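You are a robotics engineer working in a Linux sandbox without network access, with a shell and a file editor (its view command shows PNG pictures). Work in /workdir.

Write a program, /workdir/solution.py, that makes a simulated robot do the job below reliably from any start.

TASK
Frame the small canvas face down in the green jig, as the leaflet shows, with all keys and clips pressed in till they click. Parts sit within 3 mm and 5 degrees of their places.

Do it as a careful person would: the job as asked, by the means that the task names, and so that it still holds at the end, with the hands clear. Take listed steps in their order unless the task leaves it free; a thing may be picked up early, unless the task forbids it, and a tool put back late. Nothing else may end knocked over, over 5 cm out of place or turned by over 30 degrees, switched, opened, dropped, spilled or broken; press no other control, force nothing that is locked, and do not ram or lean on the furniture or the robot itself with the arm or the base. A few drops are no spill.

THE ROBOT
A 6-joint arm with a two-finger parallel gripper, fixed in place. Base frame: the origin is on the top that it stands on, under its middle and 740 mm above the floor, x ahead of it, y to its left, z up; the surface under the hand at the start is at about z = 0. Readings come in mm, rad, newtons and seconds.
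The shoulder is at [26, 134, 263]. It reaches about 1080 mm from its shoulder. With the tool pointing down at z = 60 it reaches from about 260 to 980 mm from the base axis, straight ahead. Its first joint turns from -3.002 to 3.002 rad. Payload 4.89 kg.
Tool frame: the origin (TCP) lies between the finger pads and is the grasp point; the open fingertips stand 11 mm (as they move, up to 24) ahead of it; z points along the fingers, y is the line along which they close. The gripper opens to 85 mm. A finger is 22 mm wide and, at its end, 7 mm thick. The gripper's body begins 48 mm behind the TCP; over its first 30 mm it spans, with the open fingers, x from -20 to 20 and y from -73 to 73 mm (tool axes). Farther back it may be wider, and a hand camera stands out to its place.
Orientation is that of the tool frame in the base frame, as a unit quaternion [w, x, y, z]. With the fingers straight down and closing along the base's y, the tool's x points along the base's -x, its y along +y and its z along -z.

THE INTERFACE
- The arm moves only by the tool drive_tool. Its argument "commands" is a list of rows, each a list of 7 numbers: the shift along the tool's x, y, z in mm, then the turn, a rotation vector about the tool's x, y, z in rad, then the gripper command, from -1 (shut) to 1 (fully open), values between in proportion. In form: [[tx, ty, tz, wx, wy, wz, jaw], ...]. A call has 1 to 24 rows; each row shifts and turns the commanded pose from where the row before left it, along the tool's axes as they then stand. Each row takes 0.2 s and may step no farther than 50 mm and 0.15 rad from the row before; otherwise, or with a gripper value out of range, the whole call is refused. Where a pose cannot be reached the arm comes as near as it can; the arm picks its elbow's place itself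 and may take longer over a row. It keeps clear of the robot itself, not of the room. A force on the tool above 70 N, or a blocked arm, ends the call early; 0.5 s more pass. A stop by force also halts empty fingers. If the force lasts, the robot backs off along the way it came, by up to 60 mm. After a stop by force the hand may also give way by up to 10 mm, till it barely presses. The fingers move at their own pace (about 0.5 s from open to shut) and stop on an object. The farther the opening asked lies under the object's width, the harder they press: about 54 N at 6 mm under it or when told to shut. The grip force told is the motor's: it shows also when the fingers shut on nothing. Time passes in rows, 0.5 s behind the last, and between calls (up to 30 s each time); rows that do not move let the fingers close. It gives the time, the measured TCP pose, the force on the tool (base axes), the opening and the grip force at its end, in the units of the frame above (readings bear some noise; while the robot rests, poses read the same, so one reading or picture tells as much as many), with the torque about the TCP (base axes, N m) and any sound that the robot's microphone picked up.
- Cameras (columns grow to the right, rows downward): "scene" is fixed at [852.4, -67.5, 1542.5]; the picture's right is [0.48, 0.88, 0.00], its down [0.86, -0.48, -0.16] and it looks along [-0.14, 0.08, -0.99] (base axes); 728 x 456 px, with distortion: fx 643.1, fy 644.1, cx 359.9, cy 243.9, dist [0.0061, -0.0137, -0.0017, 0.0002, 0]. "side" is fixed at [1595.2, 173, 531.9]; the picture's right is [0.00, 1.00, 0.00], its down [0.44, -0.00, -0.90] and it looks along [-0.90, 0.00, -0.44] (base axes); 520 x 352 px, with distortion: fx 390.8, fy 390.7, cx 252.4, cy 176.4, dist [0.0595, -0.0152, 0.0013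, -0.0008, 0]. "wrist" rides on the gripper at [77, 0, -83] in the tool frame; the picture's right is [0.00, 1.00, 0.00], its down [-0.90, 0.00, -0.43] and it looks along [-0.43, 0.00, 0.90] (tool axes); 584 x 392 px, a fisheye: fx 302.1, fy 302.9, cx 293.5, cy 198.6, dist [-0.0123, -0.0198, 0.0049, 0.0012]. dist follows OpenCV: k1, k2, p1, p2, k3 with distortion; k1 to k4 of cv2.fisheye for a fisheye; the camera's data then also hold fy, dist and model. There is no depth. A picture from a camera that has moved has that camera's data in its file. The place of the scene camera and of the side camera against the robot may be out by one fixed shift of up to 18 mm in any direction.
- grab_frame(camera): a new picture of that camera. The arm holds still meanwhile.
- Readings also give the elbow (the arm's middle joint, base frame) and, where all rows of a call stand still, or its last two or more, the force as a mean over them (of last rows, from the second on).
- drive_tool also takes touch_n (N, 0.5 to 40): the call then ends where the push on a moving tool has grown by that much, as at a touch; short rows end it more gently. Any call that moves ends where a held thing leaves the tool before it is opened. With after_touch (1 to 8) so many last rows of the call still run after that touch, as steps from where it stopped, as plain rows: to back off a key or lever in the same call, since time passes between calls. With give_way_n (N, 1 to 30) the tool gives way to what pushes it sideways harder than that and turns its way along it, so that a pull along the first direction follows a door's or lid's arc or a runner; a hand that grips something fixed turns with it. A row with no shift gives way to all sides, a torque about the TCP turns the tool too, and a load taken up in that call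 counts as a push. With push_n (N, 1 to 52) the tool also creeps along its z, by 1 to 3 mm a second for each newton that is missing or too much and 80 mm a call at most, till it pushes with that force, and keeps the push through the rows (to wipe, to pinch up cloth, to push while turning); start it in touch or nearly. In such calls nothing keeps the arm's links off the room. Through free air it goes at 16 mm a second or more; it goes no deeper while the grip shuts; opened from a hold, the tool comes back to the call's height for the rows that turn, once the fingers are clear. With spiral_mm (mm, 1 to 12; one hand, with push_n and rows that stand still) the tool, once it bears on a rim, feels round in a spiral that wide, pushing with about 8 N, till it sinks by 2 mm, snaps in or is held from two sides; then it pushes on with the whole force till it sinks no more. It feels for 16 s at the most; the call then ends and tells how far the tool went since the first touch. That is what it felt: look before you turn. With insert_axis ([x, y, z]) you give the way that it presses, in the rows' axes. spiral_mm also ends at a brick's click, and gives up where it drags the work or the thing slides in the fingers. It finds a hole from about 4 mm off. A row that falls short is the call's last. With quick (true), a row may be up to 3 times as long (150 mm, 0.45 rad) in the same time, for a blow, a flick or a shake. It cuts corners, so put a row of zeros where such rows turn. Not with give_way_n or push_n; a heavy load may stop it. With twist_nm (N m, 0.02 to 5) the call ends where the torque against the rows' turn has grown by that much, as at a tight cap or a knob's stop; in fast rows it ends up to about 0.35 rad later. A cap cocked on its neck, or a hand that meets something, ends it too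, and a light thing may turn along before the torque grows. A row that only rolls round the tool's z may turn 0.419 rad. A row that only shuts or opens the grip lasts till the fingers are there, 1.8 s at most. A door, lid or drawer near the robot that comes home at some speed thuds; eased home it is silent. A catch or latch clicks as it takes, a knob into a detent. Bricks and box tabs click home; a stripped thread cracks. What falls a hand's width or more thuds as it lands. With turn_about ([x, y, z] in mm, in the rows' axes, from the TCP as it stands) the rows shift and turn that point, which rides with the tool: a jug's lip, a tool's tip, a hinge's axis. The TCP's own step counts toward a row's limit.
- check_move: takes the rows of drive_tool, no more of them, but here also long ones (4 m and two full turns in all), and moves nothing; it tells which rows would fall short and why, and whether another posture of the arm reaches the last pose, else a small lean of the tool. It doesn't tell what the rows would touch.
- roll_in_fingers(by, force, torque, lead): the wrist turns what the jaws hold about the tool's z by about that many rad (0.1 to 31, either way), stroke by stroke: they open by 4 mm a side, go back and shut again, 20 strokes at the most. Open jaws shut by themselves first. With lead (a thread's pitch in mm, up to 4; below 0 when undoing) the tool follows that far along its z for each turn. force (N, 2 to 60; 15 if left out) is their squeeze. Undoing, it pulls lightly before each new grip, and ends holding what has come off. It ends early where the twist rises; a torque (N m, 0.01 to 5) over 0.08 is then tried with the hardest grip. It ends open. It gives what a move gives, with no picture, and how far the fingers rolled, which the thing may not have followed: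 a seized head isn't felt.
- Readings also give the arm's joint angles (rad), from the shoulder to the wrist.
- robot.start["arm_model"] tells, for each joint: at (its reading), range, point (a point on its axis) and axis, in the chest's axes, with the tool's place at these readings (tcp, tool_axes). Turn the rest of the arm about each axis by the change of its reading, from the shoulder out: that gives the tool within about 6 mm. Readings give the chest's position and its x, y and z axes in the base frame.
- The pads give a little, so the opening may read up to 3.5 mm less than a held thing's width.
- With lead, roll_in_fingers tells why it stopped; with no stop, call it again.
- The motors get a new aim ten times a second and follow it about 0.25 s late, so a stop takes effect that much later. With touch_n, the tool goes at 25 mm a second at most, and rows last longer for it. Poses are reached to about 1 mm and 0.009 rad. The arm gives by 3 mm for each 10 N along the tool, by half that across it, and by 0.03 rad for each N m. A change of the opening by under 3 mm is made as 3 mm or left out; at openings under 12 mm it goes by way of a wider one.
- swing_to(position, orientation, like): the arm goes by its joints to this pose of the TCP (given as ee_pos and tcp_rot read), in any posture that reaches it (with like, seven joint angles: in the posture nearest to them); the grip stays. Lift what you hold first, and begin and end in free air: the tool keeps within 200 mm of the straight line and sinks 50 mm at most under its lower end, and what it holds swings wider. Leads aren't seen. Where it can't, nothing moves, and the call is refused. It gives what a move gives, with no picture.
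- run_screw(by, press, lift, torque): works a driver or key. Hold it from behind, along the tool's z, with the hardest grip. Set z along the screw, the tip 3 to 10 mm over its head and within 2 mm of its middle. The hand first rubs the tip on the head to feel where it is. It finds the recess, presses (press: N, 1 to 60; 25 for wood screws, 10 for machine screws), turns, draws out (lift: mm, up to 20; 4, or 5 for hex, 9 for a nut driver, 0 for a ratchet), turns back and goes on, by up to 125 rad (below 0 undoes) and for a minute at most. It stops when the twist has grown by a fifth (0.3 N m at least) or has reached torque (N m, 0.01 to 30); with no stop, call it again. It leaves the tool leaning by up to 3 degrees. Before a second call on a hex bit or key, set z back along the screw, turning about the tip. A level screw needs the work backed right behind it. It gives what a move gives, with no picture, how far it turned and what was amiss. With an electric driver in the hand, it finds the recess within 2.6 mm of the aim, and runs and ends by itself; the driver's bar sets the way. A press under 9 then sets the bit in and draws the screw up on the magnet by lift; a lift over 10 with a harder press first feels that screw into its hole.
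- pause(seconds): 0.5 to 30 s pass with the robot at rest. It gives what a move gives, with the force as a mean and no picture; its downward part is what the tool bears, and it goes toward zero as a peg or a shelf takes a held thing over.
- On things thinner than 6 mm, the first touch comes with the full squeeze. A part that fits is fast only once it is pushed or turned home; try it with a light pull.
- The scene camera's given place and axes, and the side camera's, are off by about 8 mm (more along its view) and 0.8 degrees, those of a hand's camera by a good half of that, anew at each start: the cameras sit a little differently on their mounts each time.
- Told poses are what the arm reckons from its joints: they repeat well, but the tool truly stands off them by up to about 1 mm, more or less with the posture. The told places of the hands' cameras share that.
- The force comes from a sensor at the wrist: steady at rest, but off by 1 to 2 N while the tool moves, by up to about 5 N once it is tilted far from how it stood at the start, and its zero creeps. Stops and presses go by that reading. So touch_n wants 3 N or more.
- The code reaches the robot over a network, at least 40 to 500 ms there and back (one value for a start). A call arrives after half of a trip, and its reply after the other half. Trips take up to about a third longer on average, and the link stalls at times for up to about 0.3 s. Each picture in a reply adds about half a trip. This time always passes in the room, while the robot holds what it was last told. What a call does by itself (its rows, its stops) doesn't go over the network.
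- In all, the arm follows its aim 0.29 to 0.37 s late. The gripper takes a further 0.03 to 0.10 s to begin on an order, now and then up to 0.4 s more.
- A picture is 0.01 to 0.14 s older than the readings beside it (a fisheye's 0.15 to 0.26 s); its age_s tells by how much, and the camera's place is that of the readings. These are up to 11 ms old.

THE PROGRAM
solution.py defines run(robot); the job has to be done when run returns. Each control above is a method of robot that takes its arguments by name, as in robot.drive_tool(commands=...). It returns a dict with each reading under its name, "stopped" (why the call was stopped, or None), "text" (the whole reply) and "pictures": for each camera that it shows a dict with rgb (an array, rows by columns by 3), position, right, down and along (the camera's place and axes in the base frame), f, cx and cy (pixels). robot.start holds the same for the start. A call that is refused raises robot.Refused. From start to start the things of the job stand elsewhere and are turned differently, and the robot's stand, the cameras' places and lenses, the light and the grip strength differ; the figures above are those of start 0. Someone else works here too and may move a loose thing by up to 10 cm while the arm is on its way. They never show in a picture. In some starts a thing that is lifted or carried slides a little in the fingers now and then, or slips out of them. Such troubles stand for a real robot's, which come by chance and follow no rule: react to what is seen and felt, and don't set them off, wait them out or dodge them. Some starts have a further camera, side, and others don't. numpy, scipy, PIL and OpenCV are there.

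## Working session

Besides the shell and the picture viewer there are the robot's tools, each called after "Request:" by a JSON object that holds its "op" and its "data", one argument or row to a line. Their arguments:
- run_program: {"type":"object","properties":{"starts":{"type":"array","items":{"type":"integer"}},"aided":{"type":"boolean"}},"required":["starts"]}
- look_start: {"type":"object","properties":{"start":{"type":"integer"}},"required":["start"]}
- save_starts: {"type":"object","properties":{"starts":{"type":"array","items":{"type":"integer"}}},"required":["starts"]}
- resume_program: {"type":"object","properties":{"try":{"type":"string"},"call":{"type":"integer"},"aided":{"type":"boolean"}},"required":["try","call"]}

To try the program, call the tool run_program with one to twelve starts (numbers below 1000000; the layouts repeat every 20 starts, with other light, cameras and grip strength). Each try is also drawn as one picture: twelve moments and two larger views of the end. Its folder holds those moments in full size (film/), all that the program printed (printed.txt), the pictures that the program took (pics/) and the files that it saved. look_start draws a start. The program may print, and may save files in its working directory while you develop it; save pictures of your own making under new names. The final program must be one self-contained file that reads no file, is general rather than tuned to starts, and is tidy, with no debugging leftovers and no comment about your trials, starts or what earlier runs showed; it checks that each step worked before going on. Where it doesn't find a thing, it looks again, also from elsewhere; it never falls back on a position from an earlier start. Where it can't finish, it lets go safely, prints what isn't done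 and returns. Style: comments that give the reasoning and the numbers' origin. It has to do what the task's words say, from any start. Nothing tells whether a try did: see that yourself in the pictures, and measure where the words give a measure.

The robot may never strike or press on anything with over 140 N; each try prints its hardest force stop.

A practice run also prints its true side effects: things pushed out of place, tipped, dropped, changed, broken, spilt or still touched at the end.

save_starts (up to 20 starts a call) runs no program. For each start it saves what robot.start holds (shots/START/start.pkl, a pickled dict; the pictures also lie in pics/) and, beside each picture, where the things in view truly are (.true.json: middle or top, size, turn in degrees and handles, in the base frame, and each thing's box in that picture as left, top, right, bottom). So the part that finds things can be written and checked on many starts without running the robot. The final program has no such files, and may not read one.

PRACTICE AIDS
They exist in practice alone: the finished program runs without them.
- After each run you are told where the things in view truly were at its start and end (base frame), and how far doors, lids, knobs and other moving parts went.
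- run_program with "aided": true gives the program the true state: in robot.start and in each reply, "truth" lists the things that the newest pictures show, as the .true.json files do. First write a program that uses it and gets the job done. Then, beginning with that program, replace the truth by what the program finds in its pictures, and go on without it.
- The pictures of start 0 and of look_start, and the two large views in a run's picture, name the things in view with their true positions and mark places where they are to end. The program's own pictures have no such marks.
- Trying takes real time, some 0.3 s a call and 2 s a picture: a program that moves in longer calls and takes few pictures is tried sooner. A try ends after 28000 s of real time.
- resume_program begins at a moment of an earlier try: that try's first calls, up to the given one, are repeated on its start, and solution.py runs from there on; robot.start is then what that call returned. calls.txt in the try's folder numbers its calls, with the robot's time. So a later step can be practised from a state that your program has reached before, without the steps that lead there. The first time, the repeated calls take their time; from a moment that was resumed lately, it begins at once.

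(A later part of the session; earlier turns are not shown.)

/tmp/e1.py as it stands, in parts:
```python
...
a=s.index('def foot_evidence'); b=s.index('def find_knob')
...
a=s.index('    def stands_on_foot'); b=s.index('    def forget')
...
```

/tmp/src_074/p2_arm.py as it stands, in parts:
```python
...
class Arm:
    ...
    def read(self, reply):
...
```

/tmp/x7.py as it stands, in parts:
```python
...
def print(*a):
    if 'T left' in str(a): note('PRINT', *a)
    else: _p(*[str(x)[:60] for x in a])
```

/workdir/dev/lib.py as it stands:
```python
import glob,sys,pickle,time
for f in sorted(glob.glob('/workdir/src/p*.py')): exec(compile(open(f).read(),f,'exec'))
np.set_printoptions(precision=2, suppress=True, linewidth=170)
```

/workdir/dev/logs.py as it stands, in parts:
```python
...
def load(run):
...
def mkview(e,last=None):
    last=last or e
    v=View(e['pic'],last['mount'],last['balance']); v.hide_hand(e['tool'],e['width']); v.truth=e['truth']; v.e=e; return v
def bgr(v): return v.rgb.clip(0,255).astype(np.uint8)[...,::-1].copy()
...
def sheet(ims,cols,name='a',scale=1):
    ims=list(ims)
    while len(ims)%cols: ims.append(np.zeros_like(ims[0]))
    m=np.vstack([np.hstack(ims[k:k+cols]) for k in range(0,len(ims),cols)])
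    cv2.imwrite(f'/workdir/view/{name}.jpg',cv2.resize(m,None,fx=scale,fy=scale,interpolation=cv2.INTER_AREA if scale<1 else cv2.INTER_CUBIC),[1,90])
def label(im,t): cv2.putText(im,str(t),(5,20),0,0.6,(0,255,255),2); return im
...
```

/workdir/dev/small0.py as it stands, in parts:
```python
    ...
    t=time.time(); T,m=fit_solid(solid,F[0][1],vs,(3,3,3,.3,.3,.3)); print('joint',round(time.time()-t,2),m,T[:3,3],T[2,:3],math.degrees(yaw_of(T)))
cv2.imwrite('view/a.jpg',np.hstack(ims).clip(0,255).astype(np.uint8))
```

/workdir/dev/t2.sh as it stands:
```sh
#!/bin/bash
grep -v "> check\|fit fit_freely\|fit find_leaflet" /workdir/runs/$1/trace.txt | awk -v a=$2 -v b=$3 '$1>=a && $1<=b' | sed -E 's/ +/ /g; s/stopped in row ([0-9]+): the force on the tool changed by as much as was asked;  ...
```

View /workdir/runs/076_start227/film.png

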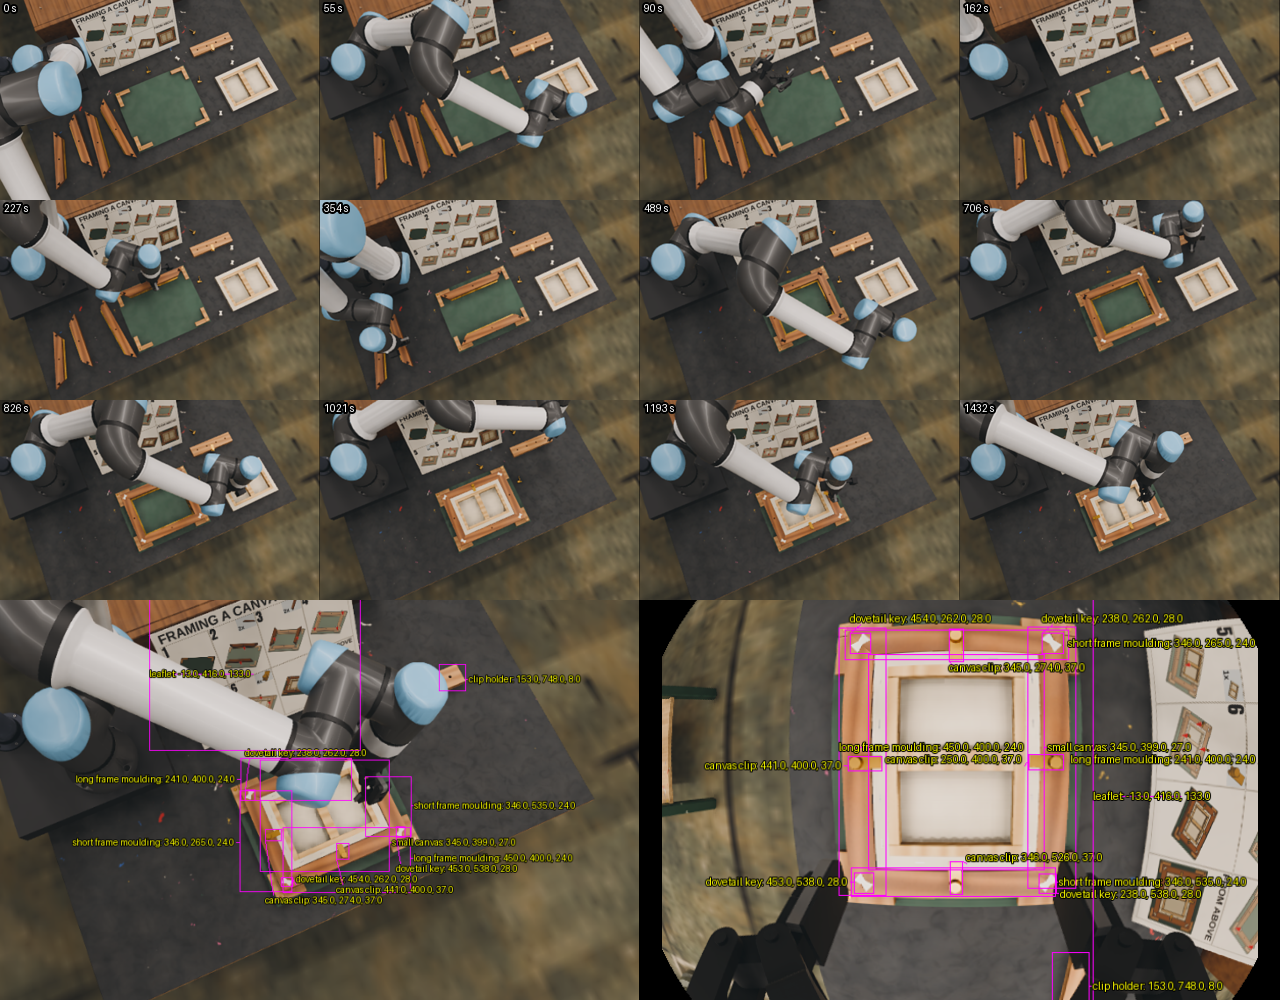

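```bash
cd /workdir && ls runs/076_start227/pics | head -8; ls runs/076_start227/pics | wc -l; head -5 runs/076_start155/calls.txt; awk '{print $4,$5,$6,$7}' runs/076_start155/calls.txt | sort | uniq -c | sort -rn | head; cat dev/logs.py | head -60; cat dev/devlog.py | head -90
```

```text
000_scene.json
000_scene.png
000_side.json
000_side.png
000_wrist.json
000_wrist.png
007_wrist.json
007_wrist.png
176
1 1.0 s drive_tool
2 2.4 s drive_tool
3 7.3 s drive_tool
4 8.3 s drive_tool
5 9.4 s drive_tool
    757 drive_tool   
    105 check_move   
     88 grab_frame   
exec(open('/workdir/dev/lib.py').read())
import os
def load(run):
    L=[]
    with open(f'/workdir/runs/{run}/log.pkl','rb') as f:
        while True:
            try: L.append(pickle.load(f))
            except EOFError: break
    if run[:3]<'033':
        w=CAST.get(run,[np.array([1.05,1,.95])]*3)[2]
        for e in L: e['balance']=np.ravel(e['balance'])[-2:][0]*w[1]/w
    return L
CAST=pickle.load(open('/workdir/dev/cast.pkl','rb'))
def mkview(e,last=None):
    last=last or e
    v=View(e['pic'],last['mount'],last['balance']); v.hide_hand(e['tool'],e['width']); v.truth=e['truth']; v.e=e; return v
def bgr(v): return v.rgb.clip(0,255).astype(np.uint8)[...,::-1].copy()
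def dots(im,v,P,c):
    for p in v.project(np.asarray(P)): cv2.circle(im,tuple(int(x) for x in p.round()),0,c,1)
def sheet(ims,cols,name='a',scale=1):
    ims=list(ims)
    while len(ims)%cols: ims.append(np.zeros_like(ims[0]))
    m=np.vstack([np.hstack(ims[k:k+cols]) for k in range(0,len(ims),cols)])
    cv2.imwrite(f'/workdir/view/{name}.jpg',cv2.resize(m,None,fx=scale,fy=scale,interpolation=cv2.INTER_AREA if scale<1 else cv2.INTER_CUBIC),[1,90])
def label(im,t): cv2.putText(im,str(t),(5,20),0,0.6,(0,255,255),2); return im
if __name__=='__main__' and len(sys.argv)>1 and sys.argv[0].endswith('logs.py'):
    L=load(sys.argv[1]); idx=eval(sys.argv[2]) if len(sys.argv)>2 else range(len(L))
    sheet([label(bgr(mkview(L[i])),f"{i} {L[i]['by'][:40]}") for i in idx],int(sys.argv[3]) if len(sys.argv)>3 else 4,scale=float(sys.argv[4]) if len(sys.argv)>4 else .7)


import pickle, time, inspect as _inspect, functools, builtins
np.set_printoptions(precision=2, suppress=True, linewidth=200)
_T = open('trace.txt', 'w'); _N = dict(pics=0, calls=0, t=0.0, depth=0)
def note(*a): builtins.print(f"{_N['calls']:4d} {_N['t']:6.0f} p{_N['pics']:<3d}" + ' ' * _N['depth'], *a, file=_T, flush=True)
def print(*a): note('PRINT', *a); builtins.print(f"[c{_N['calls']} p{_N['pics']}]", *a)
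class _Robot:
    def __init__(s, r): s.r = r; s.start = r.start; s.Refused = r.Refused
    def __getattr__(s, name):
        def call(**k):
            o = getattr(s.r, name)(**k); _N['calls'] += 1; _N['t'] = o.get('time_s', _N['t'])
            if name == 'drive_tool' and (o.get('stopped') or o.get('heard')):
                note('  >', o.get('heard') or '', (o.get('stopped') or '')[:75], np.array(o['ee_pos']), np.array(o['wrist_force']))
            if name == 'check_move' and 'short' in o['text']: note('  > check', o['text'][:150])
            return o
        return call
def snap(self):
    self.arm.rest(1)
    o = self.robot.grab_frame(camera="wrist"); pic = o["pictures"]["wrist"]
    view = View(pic, self.mount, self.gain); view.hide_hand(self.arm.pose, self.arm.width)
    view.truth = self.truth = o.get('truth'); view.index = _N['pics']; _N['pics'] += 1
    with open('log.pkl', 'ab') as f:
        pickle.dump(dict(pic=pic, tool=self.arm.pose, width=self.arm.width, mount=self.mount, balance=self.gain, truth=view.truth, jig=self.jig, leaflet=self.leaflet,
            by='<'.join(s.function for s in _inspect.stack(0)[1:9] if s.function != 'traced'), held=self.held and (self.held.kind.name, self.grasp), call=_N['calls'],
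            frame=getattr(self, 'frame', None), home=self.leaflet_home, things=[(t.kind.name, t.pose, t.placed, t.match) for t in self.things]), f)
    return view
Workplace.snap = snap
def _d(self, x):
    if isinstance(x, Thing): return f"<{x.kind.name} {apply(inv(self.jig), x.point).round()} m{x.match:.2f} f{x.failures}>"
    if isinstance(x, Seat): return f"<seat {x.kind.name} {x.pose[:2, 3].round()}>"
    if isinstance(x, Grasp): return f"<g o{x.opening} w{x.worth:.2f}>"
    if isinstance(x, np.ndarray) and x.shape == (4, 4): return f"{apply(inv(self.jig), x[:3, 3]).round(1)}/{math.degrees(yaw_of(inv(self.jig) @ x)):.1f}"
    if isinstance(x, (bool, float, np.bool_, str)): return str(x)[:6]
    if isinstance(x, tuple): return ' '.join(_d(self, y) for y in x)
    return ''
def trace(name):
    f = getattr(Framer, name)
    def traced(self, *a, **k):
        note(name, *[_d(self, x) for x in a]); _N['depth'] += 1
        try: r = f(self, *a, **k)
        finally: _N['depth'] -= 1
        if name == 'stands_on_foot' and _FOOT: note(' foot', r, _FOOT, a[0].pose[2, :3]); _FOOT.clear()
        if name in ('lay_moulding', 'sink', 'close_on', 'press'): note(' =', _d(self, r), _d(self, self.held_pose) if self.held else '', 'F', self.arm.force, 'M', self.arm.moment, 'w', self.arm.width)
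        return r
    setattr(Framer, name, traced)
for _n in 'stands_on_foot fill take close_on set_down set_aside make_way shift_leaflet slide_leaflet recover lay_moulding sink press turn_clip search_near drag'.split():
    if hasattr(Framer, _n): trace(_n)
_FOOT = []; _fv = foot_votes
def foot_votes(v, p): r = _fv(v, p); _FOOT.append(int(r)); return r
_fo, _fs, _th, _ch = fit_outline, fit_solid, find_tab, Handler.bring
def _diff(a, b): d = inv(a) @ b; return np.r_[d[:3, 3], np.degrees(turn_between(np.eye(4), d))].round(1)
def fit_outline(o, pose, *a, **k):
    r = _fo(o, pose, *a, **k); by = _inspect.stack(0)[1].function
    if by not in ('find_large', 'find_jig', 'fit_large'): note(' fit', by, f"{r[1]:.2f}", _diff(pose, r[0]))
    return r
def fit_solid(o, pose, *a, **k):
    r = _fs(o, pose, *a, **k); by = _inspect.stack(0)[1].function
    if by not in ('search_solid', '<listcomp>'): note(' fit', by, f"{r[1]:.2f}", _diff(pose, r[0]))
    return r
def find_tab(view, hole):
    r = _th(view, hole); note(' tab', r is not None and f"{math.degrees(yaw_of(r)):.1f} {r[:2, 3] - hole[:2]}", [(t['centre'], t['yaw'] + 90, t['tilt']) for t in view.truth or [] if t['name'] == 'canvas clip' and norm(t['centre'] - hole) < 30]); return r
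def bring(self, pose):
    _ch(self, pose); p = apply(self.held_pose, self.held.kind.middle)
    if 'truth' not in self.robot.start: return
    if self.held.kind.small: return
    for t in self.truth or []:
        if norm(t['centre'] - p) < 20: note(' held: truth - est', (t['centre'] - p).round(1), 'yaw', t['yaw'], round(math.degrees(yaw_of(self.held_pose)), 1), 'tilt', t['tilt'])
Handler.bring = bring
_run = run
def run(robot):
    t = time.time(); c = time.process_time(); _run(_Robot(robot)); print(f"robot {_N['t']:.0f} s, real {time.time() - t:.0f} s, cpu {time.process_time() - c:.0f} s")
```

```bash
cd /workdir && cat > /tmp/crop.py <<'E'
import cv2,glob,numpy as np,os,sys,json
fs=sorted(glob.glob('runs/076_start227/film/*.png'))
ims=[]
for f in fs:
    im=cv2.imread(f); h,w=im.shape[:2]
    c=im[int(h*.05):int(h*.42),int(w*.52):int(w*.82)]
    c=cv2.resize(c,None,fx=1.5,fy=1.5,interpolation=cv2.INTER_CUBIC)
    cv2.putText(c,os.path.basename(f),(3,15),0,.5,(0,255,255),1); ims.append(c)
m=np.vstack([np.hstack(ims[k:k+4]) for k in range(0,12,4)]); cv2.imwrite('view/a.jpg',m); print(m.shape)
E
python3 /tmp/crop.py; grep -l "clip holder" runs/0*_start{7,27,47,67,87,107,127,147,167,187,207}/*.txt 2>/dev/null | head
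```

```text
(666, 1152, 3)
```

View /workdir/view/a.jpg

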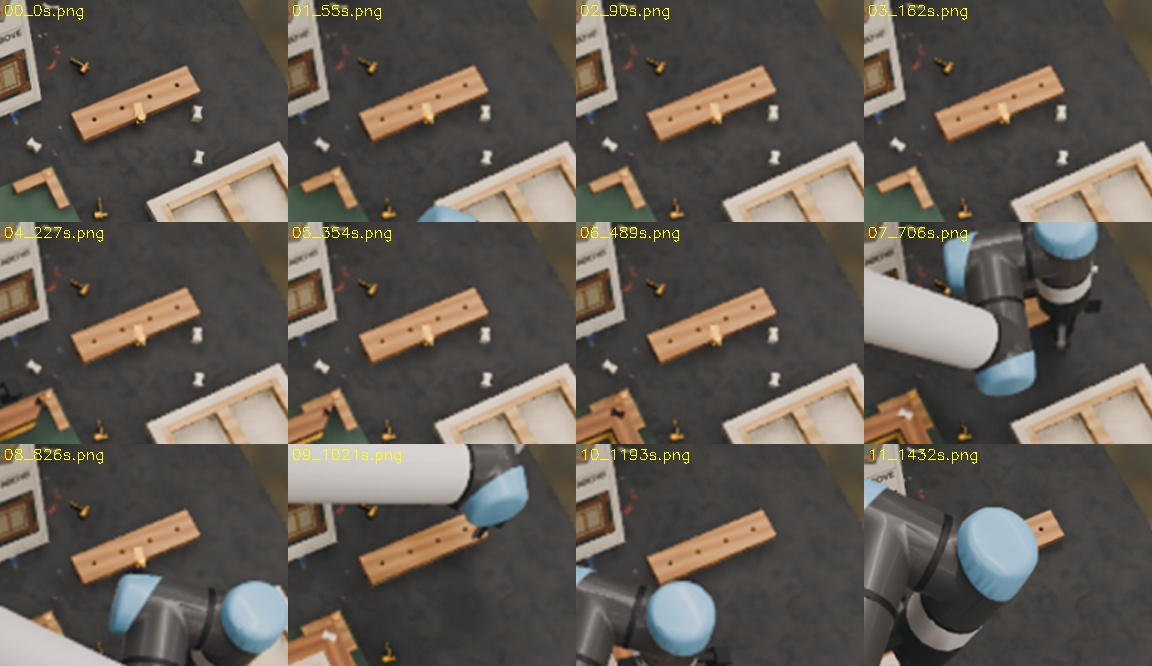

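```bash
cd /workdir && tail -32 runs/074_start7/printed.txt | cut -c1-140; tail -30 runs/074_start2/printed.txt | cut -c1-140
```

```text
[c90 p19] trying again: stopped in row 8: the held thing left the tool; the commande
[c119 p22] trying again: stopped in row 6: the held thing left the tool; the commande
[c189 p29] trying again: stopped in row 8: the held thing left the tool; the commande
[c203 p32] trying again: a canvas was not where it had been
[c222 p34] trying again: stopped in row 5: the held thing left the tool; the commande
[c819 p102] trying again: the fingers met something beside a key
[c836 p106] trying again: a key cannot be taken where it lies
[c852 p110] trying again: a key cannot be taken where it lies
[c876 p116] trying again: what seemed to be a clip does not look like one
[c892 p120] trying again: a key cannot be taken where it lies
[c908 p124] trying again: a key cannot be taken where it lies
[c924 p128] trying again: a key cannot be taken where it lies
[c940 p132] trying again: a key cannot be taken where it lies
[c956 p136] trying again: a key cannot be taken where it lies
[c972 p140] trying again: a key cannot be taken where it lies
[c988 p144] trying again: a key cannot be taken where it lies
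[c1004 p148] trying again: a key cannot be taken where it lies
[c1020 p152] trying again: a key cannot be taken where it lies
[c1036 p156] trying again: a key cannot be taken where it lies
[c1052 p160] trying again: a key cannot be taken where it lies
[c1068 p164] trying again: a key cannot be taken where it lies
[c1084 p168] trying again: a key cannot be taken where it lies
[c1100 p172] trying again: a key cannot be taken where it lies
[c1100 p172] giving up: a key cannot be taken where it lies
[c1104 p173] not done: key, canvas, clip, clip, clip, clip
[c1104 p173] robot 1644 s, real 1935 s, cpu 359 s
[c155 p24] trying again: stopped in row 1: the held thing left the tool; the commande
[c652 p68] trying again: what seemed to be a clip does not look like one
[c660 p70] trying again: there is no better place for the leaflet
[c668 p72] trying again: there is no better place for the leaflet
[c681 p75] trying again: what seemed to be a clip does not look like one
[c815 p92] trying again: a clip was not where it had been
[c916 p102] trying again: a clip was not where it had been
[c945 p107] trying again: the fingers met something beside a clip
[c949 p108] trying again: a clip was not where it had been
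[c957 p110] trying again: what seemed to be a clip does not look like one
[c966 p112] trying again: what seemed to be a clip does not look like one
[c981 p115] trying again: the fingers met something beside a clip
[c989 p117] trying again: what seemed to be a clip does not look like one
[c997 p119] trying again: what seemed to be a clip does not look like one
[c1002 p120] trying again: a clip was not where it had been
[c1007 p121] trying again: a clip was not where it had been
[c1016 p123] trying again: what seemed to be a clip does not look like one
[c1020 p124] trying again: a clip was not where it had been
[c1029 p126] trying again: what seemed to be a clip does not look like one
[c1037 p128] trying again: what seemed to be a clip does not look like one
[c1041 p129] trying again: a clip was not where it had been
[c1057 p132] trying again: the fingers met something beside a clip
[c1062 p133] trying again: a clip was not where it had been
[c1067 p134] trying again: a clip was not where it had been
[c1082 p137] trying again: the fingers met something beside a clip
[c1090 p139] trying again: what seemed to be a clip does not look like one
[c1090 p139] giving up: what seemed to be a clip does not look like one
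[c1113 p142] not done: clip, clip
[c1113 p142] robot 1751 s, real 2088 s, cpu 390 s
```

```bash
cd /workdir && cat src/p6_bench.py
```

```text
# ----------------------------------------------------------------------------------------
# The workplace: what stands where, looking about and getting about
# ----------------------------------------------------------------------------------------

SIGHT = np.array([-math.sin(rad(18)), 0, math.cos(rad(18))])  # middle of the view past the fingers
DETOURS = [(0, 0), (260, 40), (0, -130), (-230, -110), (380, 200)]  # round the leaflet, in the jig's axes
COUNT = {LONG: 2, SHORT: 2, RACK: 1, PICTURE: 1, KEYS: 4, CLIPS: 4}


def leaflet_boxes(pose, doubt):
    """Board, foot and the struts behind the board, grown by the doubt in their place."""
    half = BOARD_WIDTH / 2
    return [Box(pose @ BOARD, (-half, 0, -3), (half, BOARD_LENGTH, 0), doubt),
            Box(pose, (-half - doubt, -doubt, 0), (half + doubt, FOOT_DEPTH + doubt, 3)),
            Box(pose, (-half + 60, 100, 0), (half - 60, 165, 170))]


def smallest_gap(boxes, centres, radii):
    """For each pose's balls, the smallest gap to the boxes; beyond 50 mm is of no interest."""
    gap = np.full(len(centres), 50.0)
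    low, high = (centres - radii[:, None]).min(0), (centres + radii[:, None]).max(0)
    for box in boxes:
        near = np.all((low < box.pose[:3, 3] + box.extent + 12) & (high > box.pose[:3, 3] - box.extent - 12), 1)
        if near.any():
            gap = np.minimum(gap, (box.gap(centres[:, near]) - radii[near]).min(1))
    return gap


class Workplace:
    def __init__(self, robot):
        self.robot, self.arm = robot, Arm(robot)
        self.mount, self.gain = np.eye(4), 1.0
        self.jig = self.leaflet = None
        self.doubt = 15.0  # in the leaflet's place, till the camera is calibrated
        self.things = []
        self.held = self.grasp = None  # the part in the hand, and the tool's pose in its axes

    # ---- room to move

    def fixtures(self):
        """The jig, the robot's base plate and the chest behind the bench (160 high)."""
        blocks = [Box(self.jig, *np.sort([low * corner, high * corner], 0)) for corner in lattice([-1, 1], [-1, 1], [1])
                  for low, high in ((np.array([105, 125, 0]), np.array([174, 144, BLOCK_TOP])),
                                    (np.array([155, 75, 0]), np.array([174, 144, BLOCK_TOP])))]
        return blocks + [Box(self.jig, (-180, -150, 0), (180, 150, PLATE_TOP)), BASE_PLATE,
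                         Box(self.jig, (-410, 472, 0), (410, 1100, 165))]

    def boxes(self, *skip, leaflet=True):
        boxes = self.fixtures() + (leaflet_boxes(self.leaflet, self.doubt) if leaflet else [])
        return boxes + [box for thing in self.things if thing.credit > 0.66 and thing not in (*skip, self.held)
                        for box in thing.boxes()]

    def swing_range(self, boxes):
        """How far the first joint can turn either way before the shoulder, which sticks out
        at the height of the leaflet's top, would meet something."""
        now = posture(self.arm.aim[None])[0][0, 0]
        swings = now + 0.01 * np.arange(-300, 301)
        shoulder = SHOULDER + SHOULDER_OFFSET * np.c_[-np.sin(swings), np.cos(swings), 0 * swings]
        gap = np.min([box.gap(shoulder) for box in boxes if box.pose[2, 3] + box.extent[2] > 160], 0)
        blocked = swings[gap < min(SHOULDER_RADIUS + LINK_MARGIN, gap[300] - 0.5)]
        return blocked[blocked < now].max(initial=-3), blocked[blocked > now].min(initial=3)

    def room(self, poses, opening, boxes, spare=0.0, load=np.zeros((0, 3))):
        """The smallest gap between the robot and anything else at each pose; -99 out of range.
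        The hand, and the points of a load (tool frame), are taken `spare` mm larger."""
        poses = np.asarray(poses)
        joints, links, sizes = posture(poses)
        least, most = self.swing_range(boxes)
        valid = np.flatnonzero(in_range(joints) & (joints[:, 0] > least) & (joints[:, 0] < most))
        gap = np.full(len(poses), -99.0)
        if len(valid):
            hand = np.vstack([hand_balls(opening), at_height(load, 0)])
            points = hand[:, :3] @ poses[valid, :3, :3].transpose(0, 2, 1) + poses[valid, None, :3, 3]
            centres, radii = np.concatenate([links[valid], points], 1), np.r_[sizes + LINK_MARGIN, hand[:, 3] + spare]
            height = (centres[..., 2] - radii).min(1)
            gap[valid] = np.minimum(smallest_gap(boxes, centres, radii), np.where(height < 0, height, np.inf))
            own = np.flatnonzero(hand[:, 3])
            balls = np.concatenate([links[valid, -WRIST_BALLS:], points[:, own]], 1)
            gap[valid[~clear_of_itself(links[valid], balls, np.r_[sizes[-WRIST_BALLS:], hand[own, 3]])]] = -99.0
        return gap

    def ground_at(self, point):
        """Height of what a small part would lie on there."""
        boxes = self.fixtures()[:-2] + leaflet_boxes(self.leaflet, -8)[1:2]
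        boxes += [box for thing in self.things if not thing.kind.small and thing is not self.held
                  for box in thing.boxes()]
        heights = np.arange(0.0, 60.0, 0.5)
        column = np.c_[np.tile(point[:2], (len(heights), 1)), heights]
        return heights[np.min([box.gap(column) for box in boxes], 0) <= 0.01].max(initial=0.0)

    def routes(self, start, goal, hanging, room):
        """Lists of stops between two poses, the low and direct ones first: a part that slips
        should not fall far. `hanging` are the points of hand and load, in the tool frame."""
        def lifted(pose, height):
            return raised(pose, max(0.0, height - apply(pose, hanging)[:, 2].min()))

        def bearing(point):
            return math.atan2(*(point - SHOULDER)[1::-1])

        @lru_cache(None)
        def over(end, height):
            """The stop over an end; where straight up is tight, the hand backs out along its
            fingers. If the end itself is tight, the way out may be as tight."""
            pose = (start, goal)[end]
            least = min(room([pose], 0), 0) - 0.5
            stops = (lifted(pose @ shift(z=-back), height) for back in (0, 40, 80))
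            tight = None
            for stop in (stop for stop in stops if room(line(pose, stop, 15.0), 0) >= least):
                if room([stop], 5) >= 0:
                    return stop
                tight = stop if tight is None else tight
            return tight

        low = 32.0 if self.held else 56.0  # over mouldings on the bench; over clips on the frame
        middle = tool_poses(posture(np.array([start, goal]))[0].mean(0)[None])[0]
        detours = list(apply(self.jig, at_height(DETOURS, 0)))
        for heights, vias in (((low, 45, 56, 90), [None]), ((45, 70), detours), ((170, 310), [None] + detours)):
            for height in sorted({max(h, low) for h in heights}):
                for first, last in dict.fromkeys([(height, height), (low, height), (height, low)]):
                    up, top = over(0, first), over(1, last)
                    for via in vias if up is not None and top is not None else ():
                        if via is None:
                            yield [up, top]
                            continue
                        for like in (middle, start, goal):
                            attitude = turn(z=bearing(via) - bearing(like[:3, 3])) @ like
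                            yield [up, lifted(moved(attitude, via + UP * min(up[2, 3], top[2, 3])), height), top]

    def travel(self, goal):
        """Goes to a pose in free air by a way on which nothing is touched."""
        arm = self.arm
        arm.rezero()
        opening, boxes = max(arm.width, 0.0), self.boxes()
        load = self.held.points(inv(self.grasp)) if self.held else np.zeros((0, 3))
        hanging = np.vstack([finger_points(opening), load])
        step, angle = (30.0, 0.1) if self.held else (45.0, 0.13)

        def room(poses, spare):
            return self.room(poses, opening, boxes, spare, load).min()

        refusals = 0
        for stops in self.routes(arm.aim, goal, hanging, room):
            if not np.isfinite(posture(np.array(stops))[0]).all():
                continue
            # The arm lags 0.3 s and cuts corners, so it halts for a row at each.
            across = [pose for a, b in zip(stops, stops[1:]) for pose in (*glide(a, b, hanging, step, angle), b)]
            if room(across, 5) < min(0.0, room(stops[:1], 5) - 0.5, max(room(stops[-1:], 5) - 0.5, -4)):
                continue
            path = [*line(arm.aim, stops[0], 20.0), stops[0]] * int(distance(arm.aim, stops[0]) > 0.5) + across
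            path += [stops[-1], *line(stops[-1], goal, 15.0)] * int(distance(stops[-1], goal) > 0.5)
            if arm.can_follow(path):
                arm.follow(path)
                return
            refusals += 1
            if refusals > 5:
                break
        raise Failed("no clear way")

    def set_jaws(self, opening):
        """Opens or shuts the empty hand, drawn back to where the fingers are free to swing."""
        arm, boxes = self.arm, self.boxes()
        stops = [raised(arm.aim @ shift(z=-back), up)
                 for up, back in sorted(lattice([0, 15, 35, 70], [0, 30, 60]), key=sum)]
        if opening != arm.opening:
            gaps = np.min([self.room(stops, width, boxes, 2) for width in np.linspace(arm.opening, opening, 8)], 0)
            least = min(self.room([arm.aim], arm.opening, boxes)[0], 0) - 0.5
            for stop, gap in zip(stops, gaps) if gaps[0] <= 0 else ():
                if gap > 0 and self.room(line(arm.aim, stop, 15.0), arm.opening, boxes).min() >= least:
                    arm.move(stop, 20)
                    break
            arm.grip(opening)

    # ---- looking

    def snap(self):
        """A picture from the hand. It is up to 0.26 s old, so the arm rests first."""
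        self.arm.rest(1)
        view = View(self.robot.grab_frame(camera="wrist")["pictures"]["wrist"], self.mount, self.gain)
        view.hide_hand(self.arm.pose, self.arm.width)
        return view

    def look(self, point, span, yaw=None, slant=0.0, toward=np.zeros(3)):
        """Looks at a point from `span` mm, as nearly from above (or at that slant, toward that
        side) as the room allows, else from farther off. A yaw says which way is up in the picture."""
        poses, costs = [], []
        for heading, lean in lattice(np.radians(range(0, 360, 15)), np.radians([-68, -55, -42, -30, -18, -5, 8, 22])):
            pose = hand_pose((0, 0, 0), heading, lean)
            wanted = norm(turn_between(self.arm.aim, pose)) * 0.1 if yaw is None else 1 - math.cos(heading - yaw)
            wanted += abs(abs(lean + rad(18)) - slant) - toward @ pose[:3, :3] @ SIGHT
            for far in (1.0, 1.35, 1.8):
                poses.append(moved(pose, point - pose[:3, :3] @ (HAND_CAMERA + far * span * SIGHT)))
                costs.append(wanted + 1.2 * (far - 1))
        costs = np.where(self.room(poses, self.arm.opening, self.boxes(), 6) > 0, costs, np.inf)
        for _ in range(4):
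            if not np.isfinite(costs.min()):
                break
            pose = poses[costs.argmin()]
            try:
                self.travel(pose)
                return self.snap()
            except Failed:
                if self.arm.stopped:
                    raise
                costs[[distance(pose, other) < 0.4 * span for other in poses]] = np.inf
        raise Failed("no place to look from")

    def screen(self, view, kind):
        """Takes the leaflet out of a picture: it is as white as a key, and has clips printed on it.
        Only its blank foot stays for clips, which may lie on it. The base plate goes too, as it may
        hide a moulding's end."""
        view.usable = view.field.copy()
        for box in leaflet_boxes(self.leaflet, 1.5)[:1 if kind is CLIPS else 2] + [BASE_PLATE]:
            view.hide_sheet(box)
        return view

    def hanging_clip(self, view, point):
        """The pose of a clip near a point that hangs with its tab on a ledge and its pin over the
        edge, or None. From above it mirrors the lamp and is as pale as wood, so only edges tell."""
        heights = {self.ground_at(point + spot) for spot in circle(0, 0, 18, 0, 8)}
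        for height in sorted(height for height in heights if height >= PIN_LENGTH):
            pose = find_tab(view, find_knob(view, np.r_[point[:2], height]) - UP)
            if pose is not None:
                under_pin, under_tab = (self.ground_at(apply(pose, x * X)) for x in (0, 20))
                if under_tab == height and under_pin <= height - PIN_LENGTH:
                    return pose
        return None

    def loose(self, kind):
        return [thing for thing in self.things if thing.kind is kind and not thing.placed and thing is not self.held]

    def update(self, view, kinds=COUNT, focus=None):
        """Brings the list of loose things up to date with what a picture shows well."""
        def well_seen(thing):
            points = np.vstack([thing.points(), thing.point + lattice([-20, 20], [-20, 20], [0])])
            return (view.shows(view.project(points)).mean() > 0.95 and not hidden(thing.point)
                    and norm((thing.point - view.pose[:3, 3])[:2]) < 0.6 * view.pose[2, 3])

        def hidden(point):
            ray = np.linspace(point, view.pose[:3, 3], 60)
            return min(box.gap(ray).min() for box in leaflet_boxes(self.leaflet, 4) + [BASE_PLATE]) < 4

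        def ruled_out(kind, point):
            sight = (point - view.pose[:3, 3]) / norm(point - view.pose[:3, 3])
            known = [(thing.point, 17) for thing in self.things if thing.placed and thing.kind is kind]
            known += [(key.point, 10) for key in self.loose(KEYS) if key.view is view and key.match > 0.85]
            known += [(screw, 6) for screw in apply(self.jig, SCREWS)]
            return any(norm(np.cross(spot - point, sight)) < radius for spot, radius in known)

        def merge(found, sorts):
            for new in found:
                new.sure = well_seen(new)
            for old in sorted((thing for kind in sorts for thing in self.loose(kind)), key=lambda t: t is not focus):
                same = [new for new in found if new.kind is old.kind and norm(new.point - old.point) < old.kind.apart]
                if same:
                    new = same[0]
                    found.remove(new)
                    if new.sure or old is focus or new.match > old.match and not old.sure:
                        old.seen(new.pose, new.match)
                        old.sure, old.view = new.sure, view
                elif well_seen(old) and not (old.kind.small and (old.doubts or old is focus)):
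                    self.things.remove(old)  # doubtful spots are kept, or they would be found anew
            self.things += found
            for kind in sorts:  # with all of a kind accounted for, poor matches are something else
                if sum(t.kind is kind and (t.placed or t.sure and t.credit > 0.88) for t in self.things) >= COUNT[kind]:
                    self.things = [t for t in self.things
                                   if t not in self.loose(kind) or t.credit > 0.88 or t.doubts or t is focus]

        large = [kind for kind in kinds if not kind.small]
        if large:
            taken = self.fixtures()[:8] + [box for thing in self.things if thing.placed for box in thing.boxes()]
            merge(find_large(self.screen(view, large[0]), self.jig, large, taken), large)
        for kind in kinds:
            if kind.small:
                merge(find_small(self.screen(view, kind), self.jig, kind, self.ground_at, ruled_out), [kind])

    def survey(self, spots, span=340, **how):
        self.set_jaws(85)
        for x, y in spots:
            try:
                self.update(self.look(apply(self.jig, (x, y, 0)), span, **how))
            except Failed as trouble:
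                print("could not look at a part of the bench:", trouble)
                self.back_off()

    def back_off(self):
        """After a stop: straight up a little, so that the next way starts in free air."""
        if self.arm.stopped:
            self.arm.nudge(25 * UP, 10)

    # ---- first bearings

    def look_round(self, swing):
        """Three pictures all round from 420 mm up, well above the leaflet. Only the hand rolls:
        a swing of the arm could push the leaflet over with the shoulder."""
        arm = self.arm

        def lookout(angle, roll):
            return shift(*SHOULDER[:2]) @ turn(z=angle) @ hand_pose((520, SIDE_OFFSET, 420), roll)

        now = posture(arm.pose[None])[0][0]
        arm.move(raised(arm.aim, max(0.0, 340 - arm.aim[2, 3])))
        arm.move(lookout(now[0], -now[5]))
        rolls = np.array([-2.1, 0, 2.1]) * (1 if now[5] > 0 else -1)
        count = 1 + math.ceil(max(abs(swing - now[0]) / 0.08, abs(rolls[0] + now[5]) / 0.1))
        arm.follow([lookout(*x) for x in np.linspace((now[0], -now[5]), (swing, rolls[0]), count)])
        views = []
        for roll in rolls:
            arm.move(lookout(swing, roll))
            views.append(self.snap())
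        return views

    def regrade(self, views, factor):
        self.gain = self.gain * factor
        for view in views:
            view.rgb *= np.float32(factor)

    def get_bearings(self):
        """Finds the jig and the leaflet. The bench's grey then sets the pictures' brightness,
        and the leaflet's paper their white."""
        self.arm.grip(85)
        swing = posture(self.arm.pose[None])[0][0, 0]
        for _ in range(4):
            views = self.look_round(swing)
            self.jig = find_jig(views)
            if self.jig is not None:
                # From a little left of the jig the leaflet's face is seen, not its back.
                beside = math.atan2(*(self.jig[:3, 3] - SHOULDER)[1::-1]) + 0.15
                if swing <= beside + 0.1:
                    break
                swing = beside
            else:
                swing += math.copysign(0.4, 0.5 - swing)  # on toward the middle of the bench
        if self.jig is None:
            raise Failed("the jig was not found")
        around = ground_grid(self.jig, (700, 430), 6.0)
        greys = [grey[shown] for grey, shown in (view.from_above(view.channel((0, 1, 0)), around) for view in views)]
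        self.regrade(views, BENCH_GREY / np.percentile(np.concatenate(greys), 20))
        self.leaflet, _ = find_leaflet(views, self.jig)
        page = ground_grid(self.leaflet @ BOARD @ shift(y=BOARD_LENGTH / 2), (BOARD_WIDTH - 40, BOARD_LENGTH - 40), 10)
        paper = np.vstack([rgb[shown] for rgb, shown in (view.from_above(view.rgb, page) for view in views)])
        paper = np.median(paper[paper[:, 1] >= np.median(paper[:, 1])], 0) if len(paper) else np.ones(3)
        self.regrade(views, paper[1] / paper)
        if apply(inv(self.jig), self.leaflet[:3, 3])[1] < 0:
            self.jig = self.jig @ turn(z=math.pi)
        return views

    def calibrate(self, views):
        """The hand camera sits about 5 mm and half a degree off its told place. The jig's
        blocks, seen from all round, near and far, show by how much. Looks that are barred by
        the doubt in the leaflet's place are made up for once that is known better."""
        plan = [((0, 0), 300, 0, 0), ((140, 110), 150, 0.8, 0.4), ((0, 0), 270, 1.6, 0.3),  # spot, span, yaw, slant
                ((140, -110), 150, -0.6, 0), ((0, 0), 270, -1.6, 0.3), ((140, -110), 150, -2.6, 0.4),
                ((0, 0), 300, -3.1, 0)]
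        high, views = views, list(views)
        for _ in range(2):
            barred = []
            for (x, y), span, yaw, slant in plan:
                try:
                    views.append(self.look(apply(self.jig, (x, y, BLOCK_TOP)), span, yaw_of(self.jig) + yaw, slant))
                except Failed:
                    self.back_off()
                    barred.append(((x, y), span, yaw, slant))
            self.jig, share, change = fit_outline(JIG, self.jig, views, (8, 8, 0, 0, 0, 0.03),
                                                  (10, 8, 5, 3, 2, 1.5, 1.5), (5, 5, 5, 0.01, 0.01, 0.01))
            self.mount = self.mount @ change
            for view in views:
                view.pose = view.told @ self.mount
            self.leaflet, _ = find_leaflet(high, self.jig, self.leaflet)
            self.doubt, plan = 4.0, barred
        if share < 0.6:
            raise Failed("the camera could not be calibrated on the jig")
        return views
```

```bash
cd /workdir && export OMP_NUM_THREADS=1 && cat > /tmp/v1.py <<'E'
exec(open('/workdir/dev/logs.py').read().split("if __name__")[0])
ims=[]
for run,idx in (('074_start7',[101,102,103,104,106,107]),('074_start2',[102,103,104,106,108,109])):
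    L=load(run)
    for i in idx:
        e=L[i]; im=bgr(mkview(e))[20:300,150:440]
        ims.append(label(np.ascontiguousarray(im),f"{i} {e['by'][:22]}"))
sheet(ims,4,scale=1.15)
E
python3 /tmp/v1.py; bash dev/t2.sh 074_start7 780 860 170
```

```text
784 p97 = [303. 59.9 7.2]/-23.4 F [-0.13 0.54 -0.41] M [-0.07 0.04 0. ] w 20.0
784 p97 set_down [260. 120. 10.3]/156.8
788 p97 PRINT trying again: T left the tool
788 p97 recover T left
789 p97 search_near 
794 p98 fill <seat key [-138. 108.]>
798 p99 fit key_in_slot 0.00 [0. 0. 0. 0. 0. 0.]
802 p100 stands_on_foot <key [323. 154. 7.] m0.98 f0>
806 p101 foot False [2] [0. 1. 0.]
806 p101 take <key [323. 154. 7.] m0.98 f0> <g o36 w0.68>
812 p102 fit take 0.98 [-1.7 0. -0. 0. -3.7 -0. ]
812 p102 fit take 0.89 [ 0.7 0. -0.1 0. 1.3 0. ]
812 p102 close_on <key [322. 153. 7.] m0.98 f0> <g o36 w0.68>
818 p102 > TOUCH r7 [196.8 721.5 39.4] [0.2 0.2 0.9]
819 p102 PRINT trying again: the fingers met something beside a key
819 p102 recover the fi
819 p102 fill <seat key [-138. 108.]>
824 p103 fit key_in_slot 0.00 [0. 0. 0. 0. 0. 0.]
832 p105 fit size_up 0.98 [ 0.1 0. -0.1 -0. -0.3 -0. ]
832 p105 stands_on_foot <key [321. 153. 7.] m0.99 f1>
836 p106 foot False [2] [0. 1. 0.]
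836 p106 make_way <key [321. 153. 7.] m0.99 f1> <seat key [-138. 108.]>
836 p106 PRINT trying again: a key cannot be taken where it lies
836 p106 recover a key 
836 p106 fill <seat key [-138. 108.]>
840 p107 fit key_in_slot 0.00 [0. 0. 0. 0. 0. 0.]
848 p109 fit size_up 0.97 [-0.2 0. -0.2 0. 0.2 0. ]
848 p109 stands_on_foot <key [321. 153. 7.] m0.99 f2.0>
852 p110 foot False [2] [0. 1. 0.]
852 p110 make_way <key [321. 153. 7.] m0.99 f2.0> <seat key [-138. 108.]>
852 p110 PRINT trying again: a key cannot be taken where it lies
852 p110 recover a key 
852 p110 fill <seat key [-138. 108.]>
856 p111 fit key_in_slot 0.00 [0. 0. 0. 0. 0. 0.]
```

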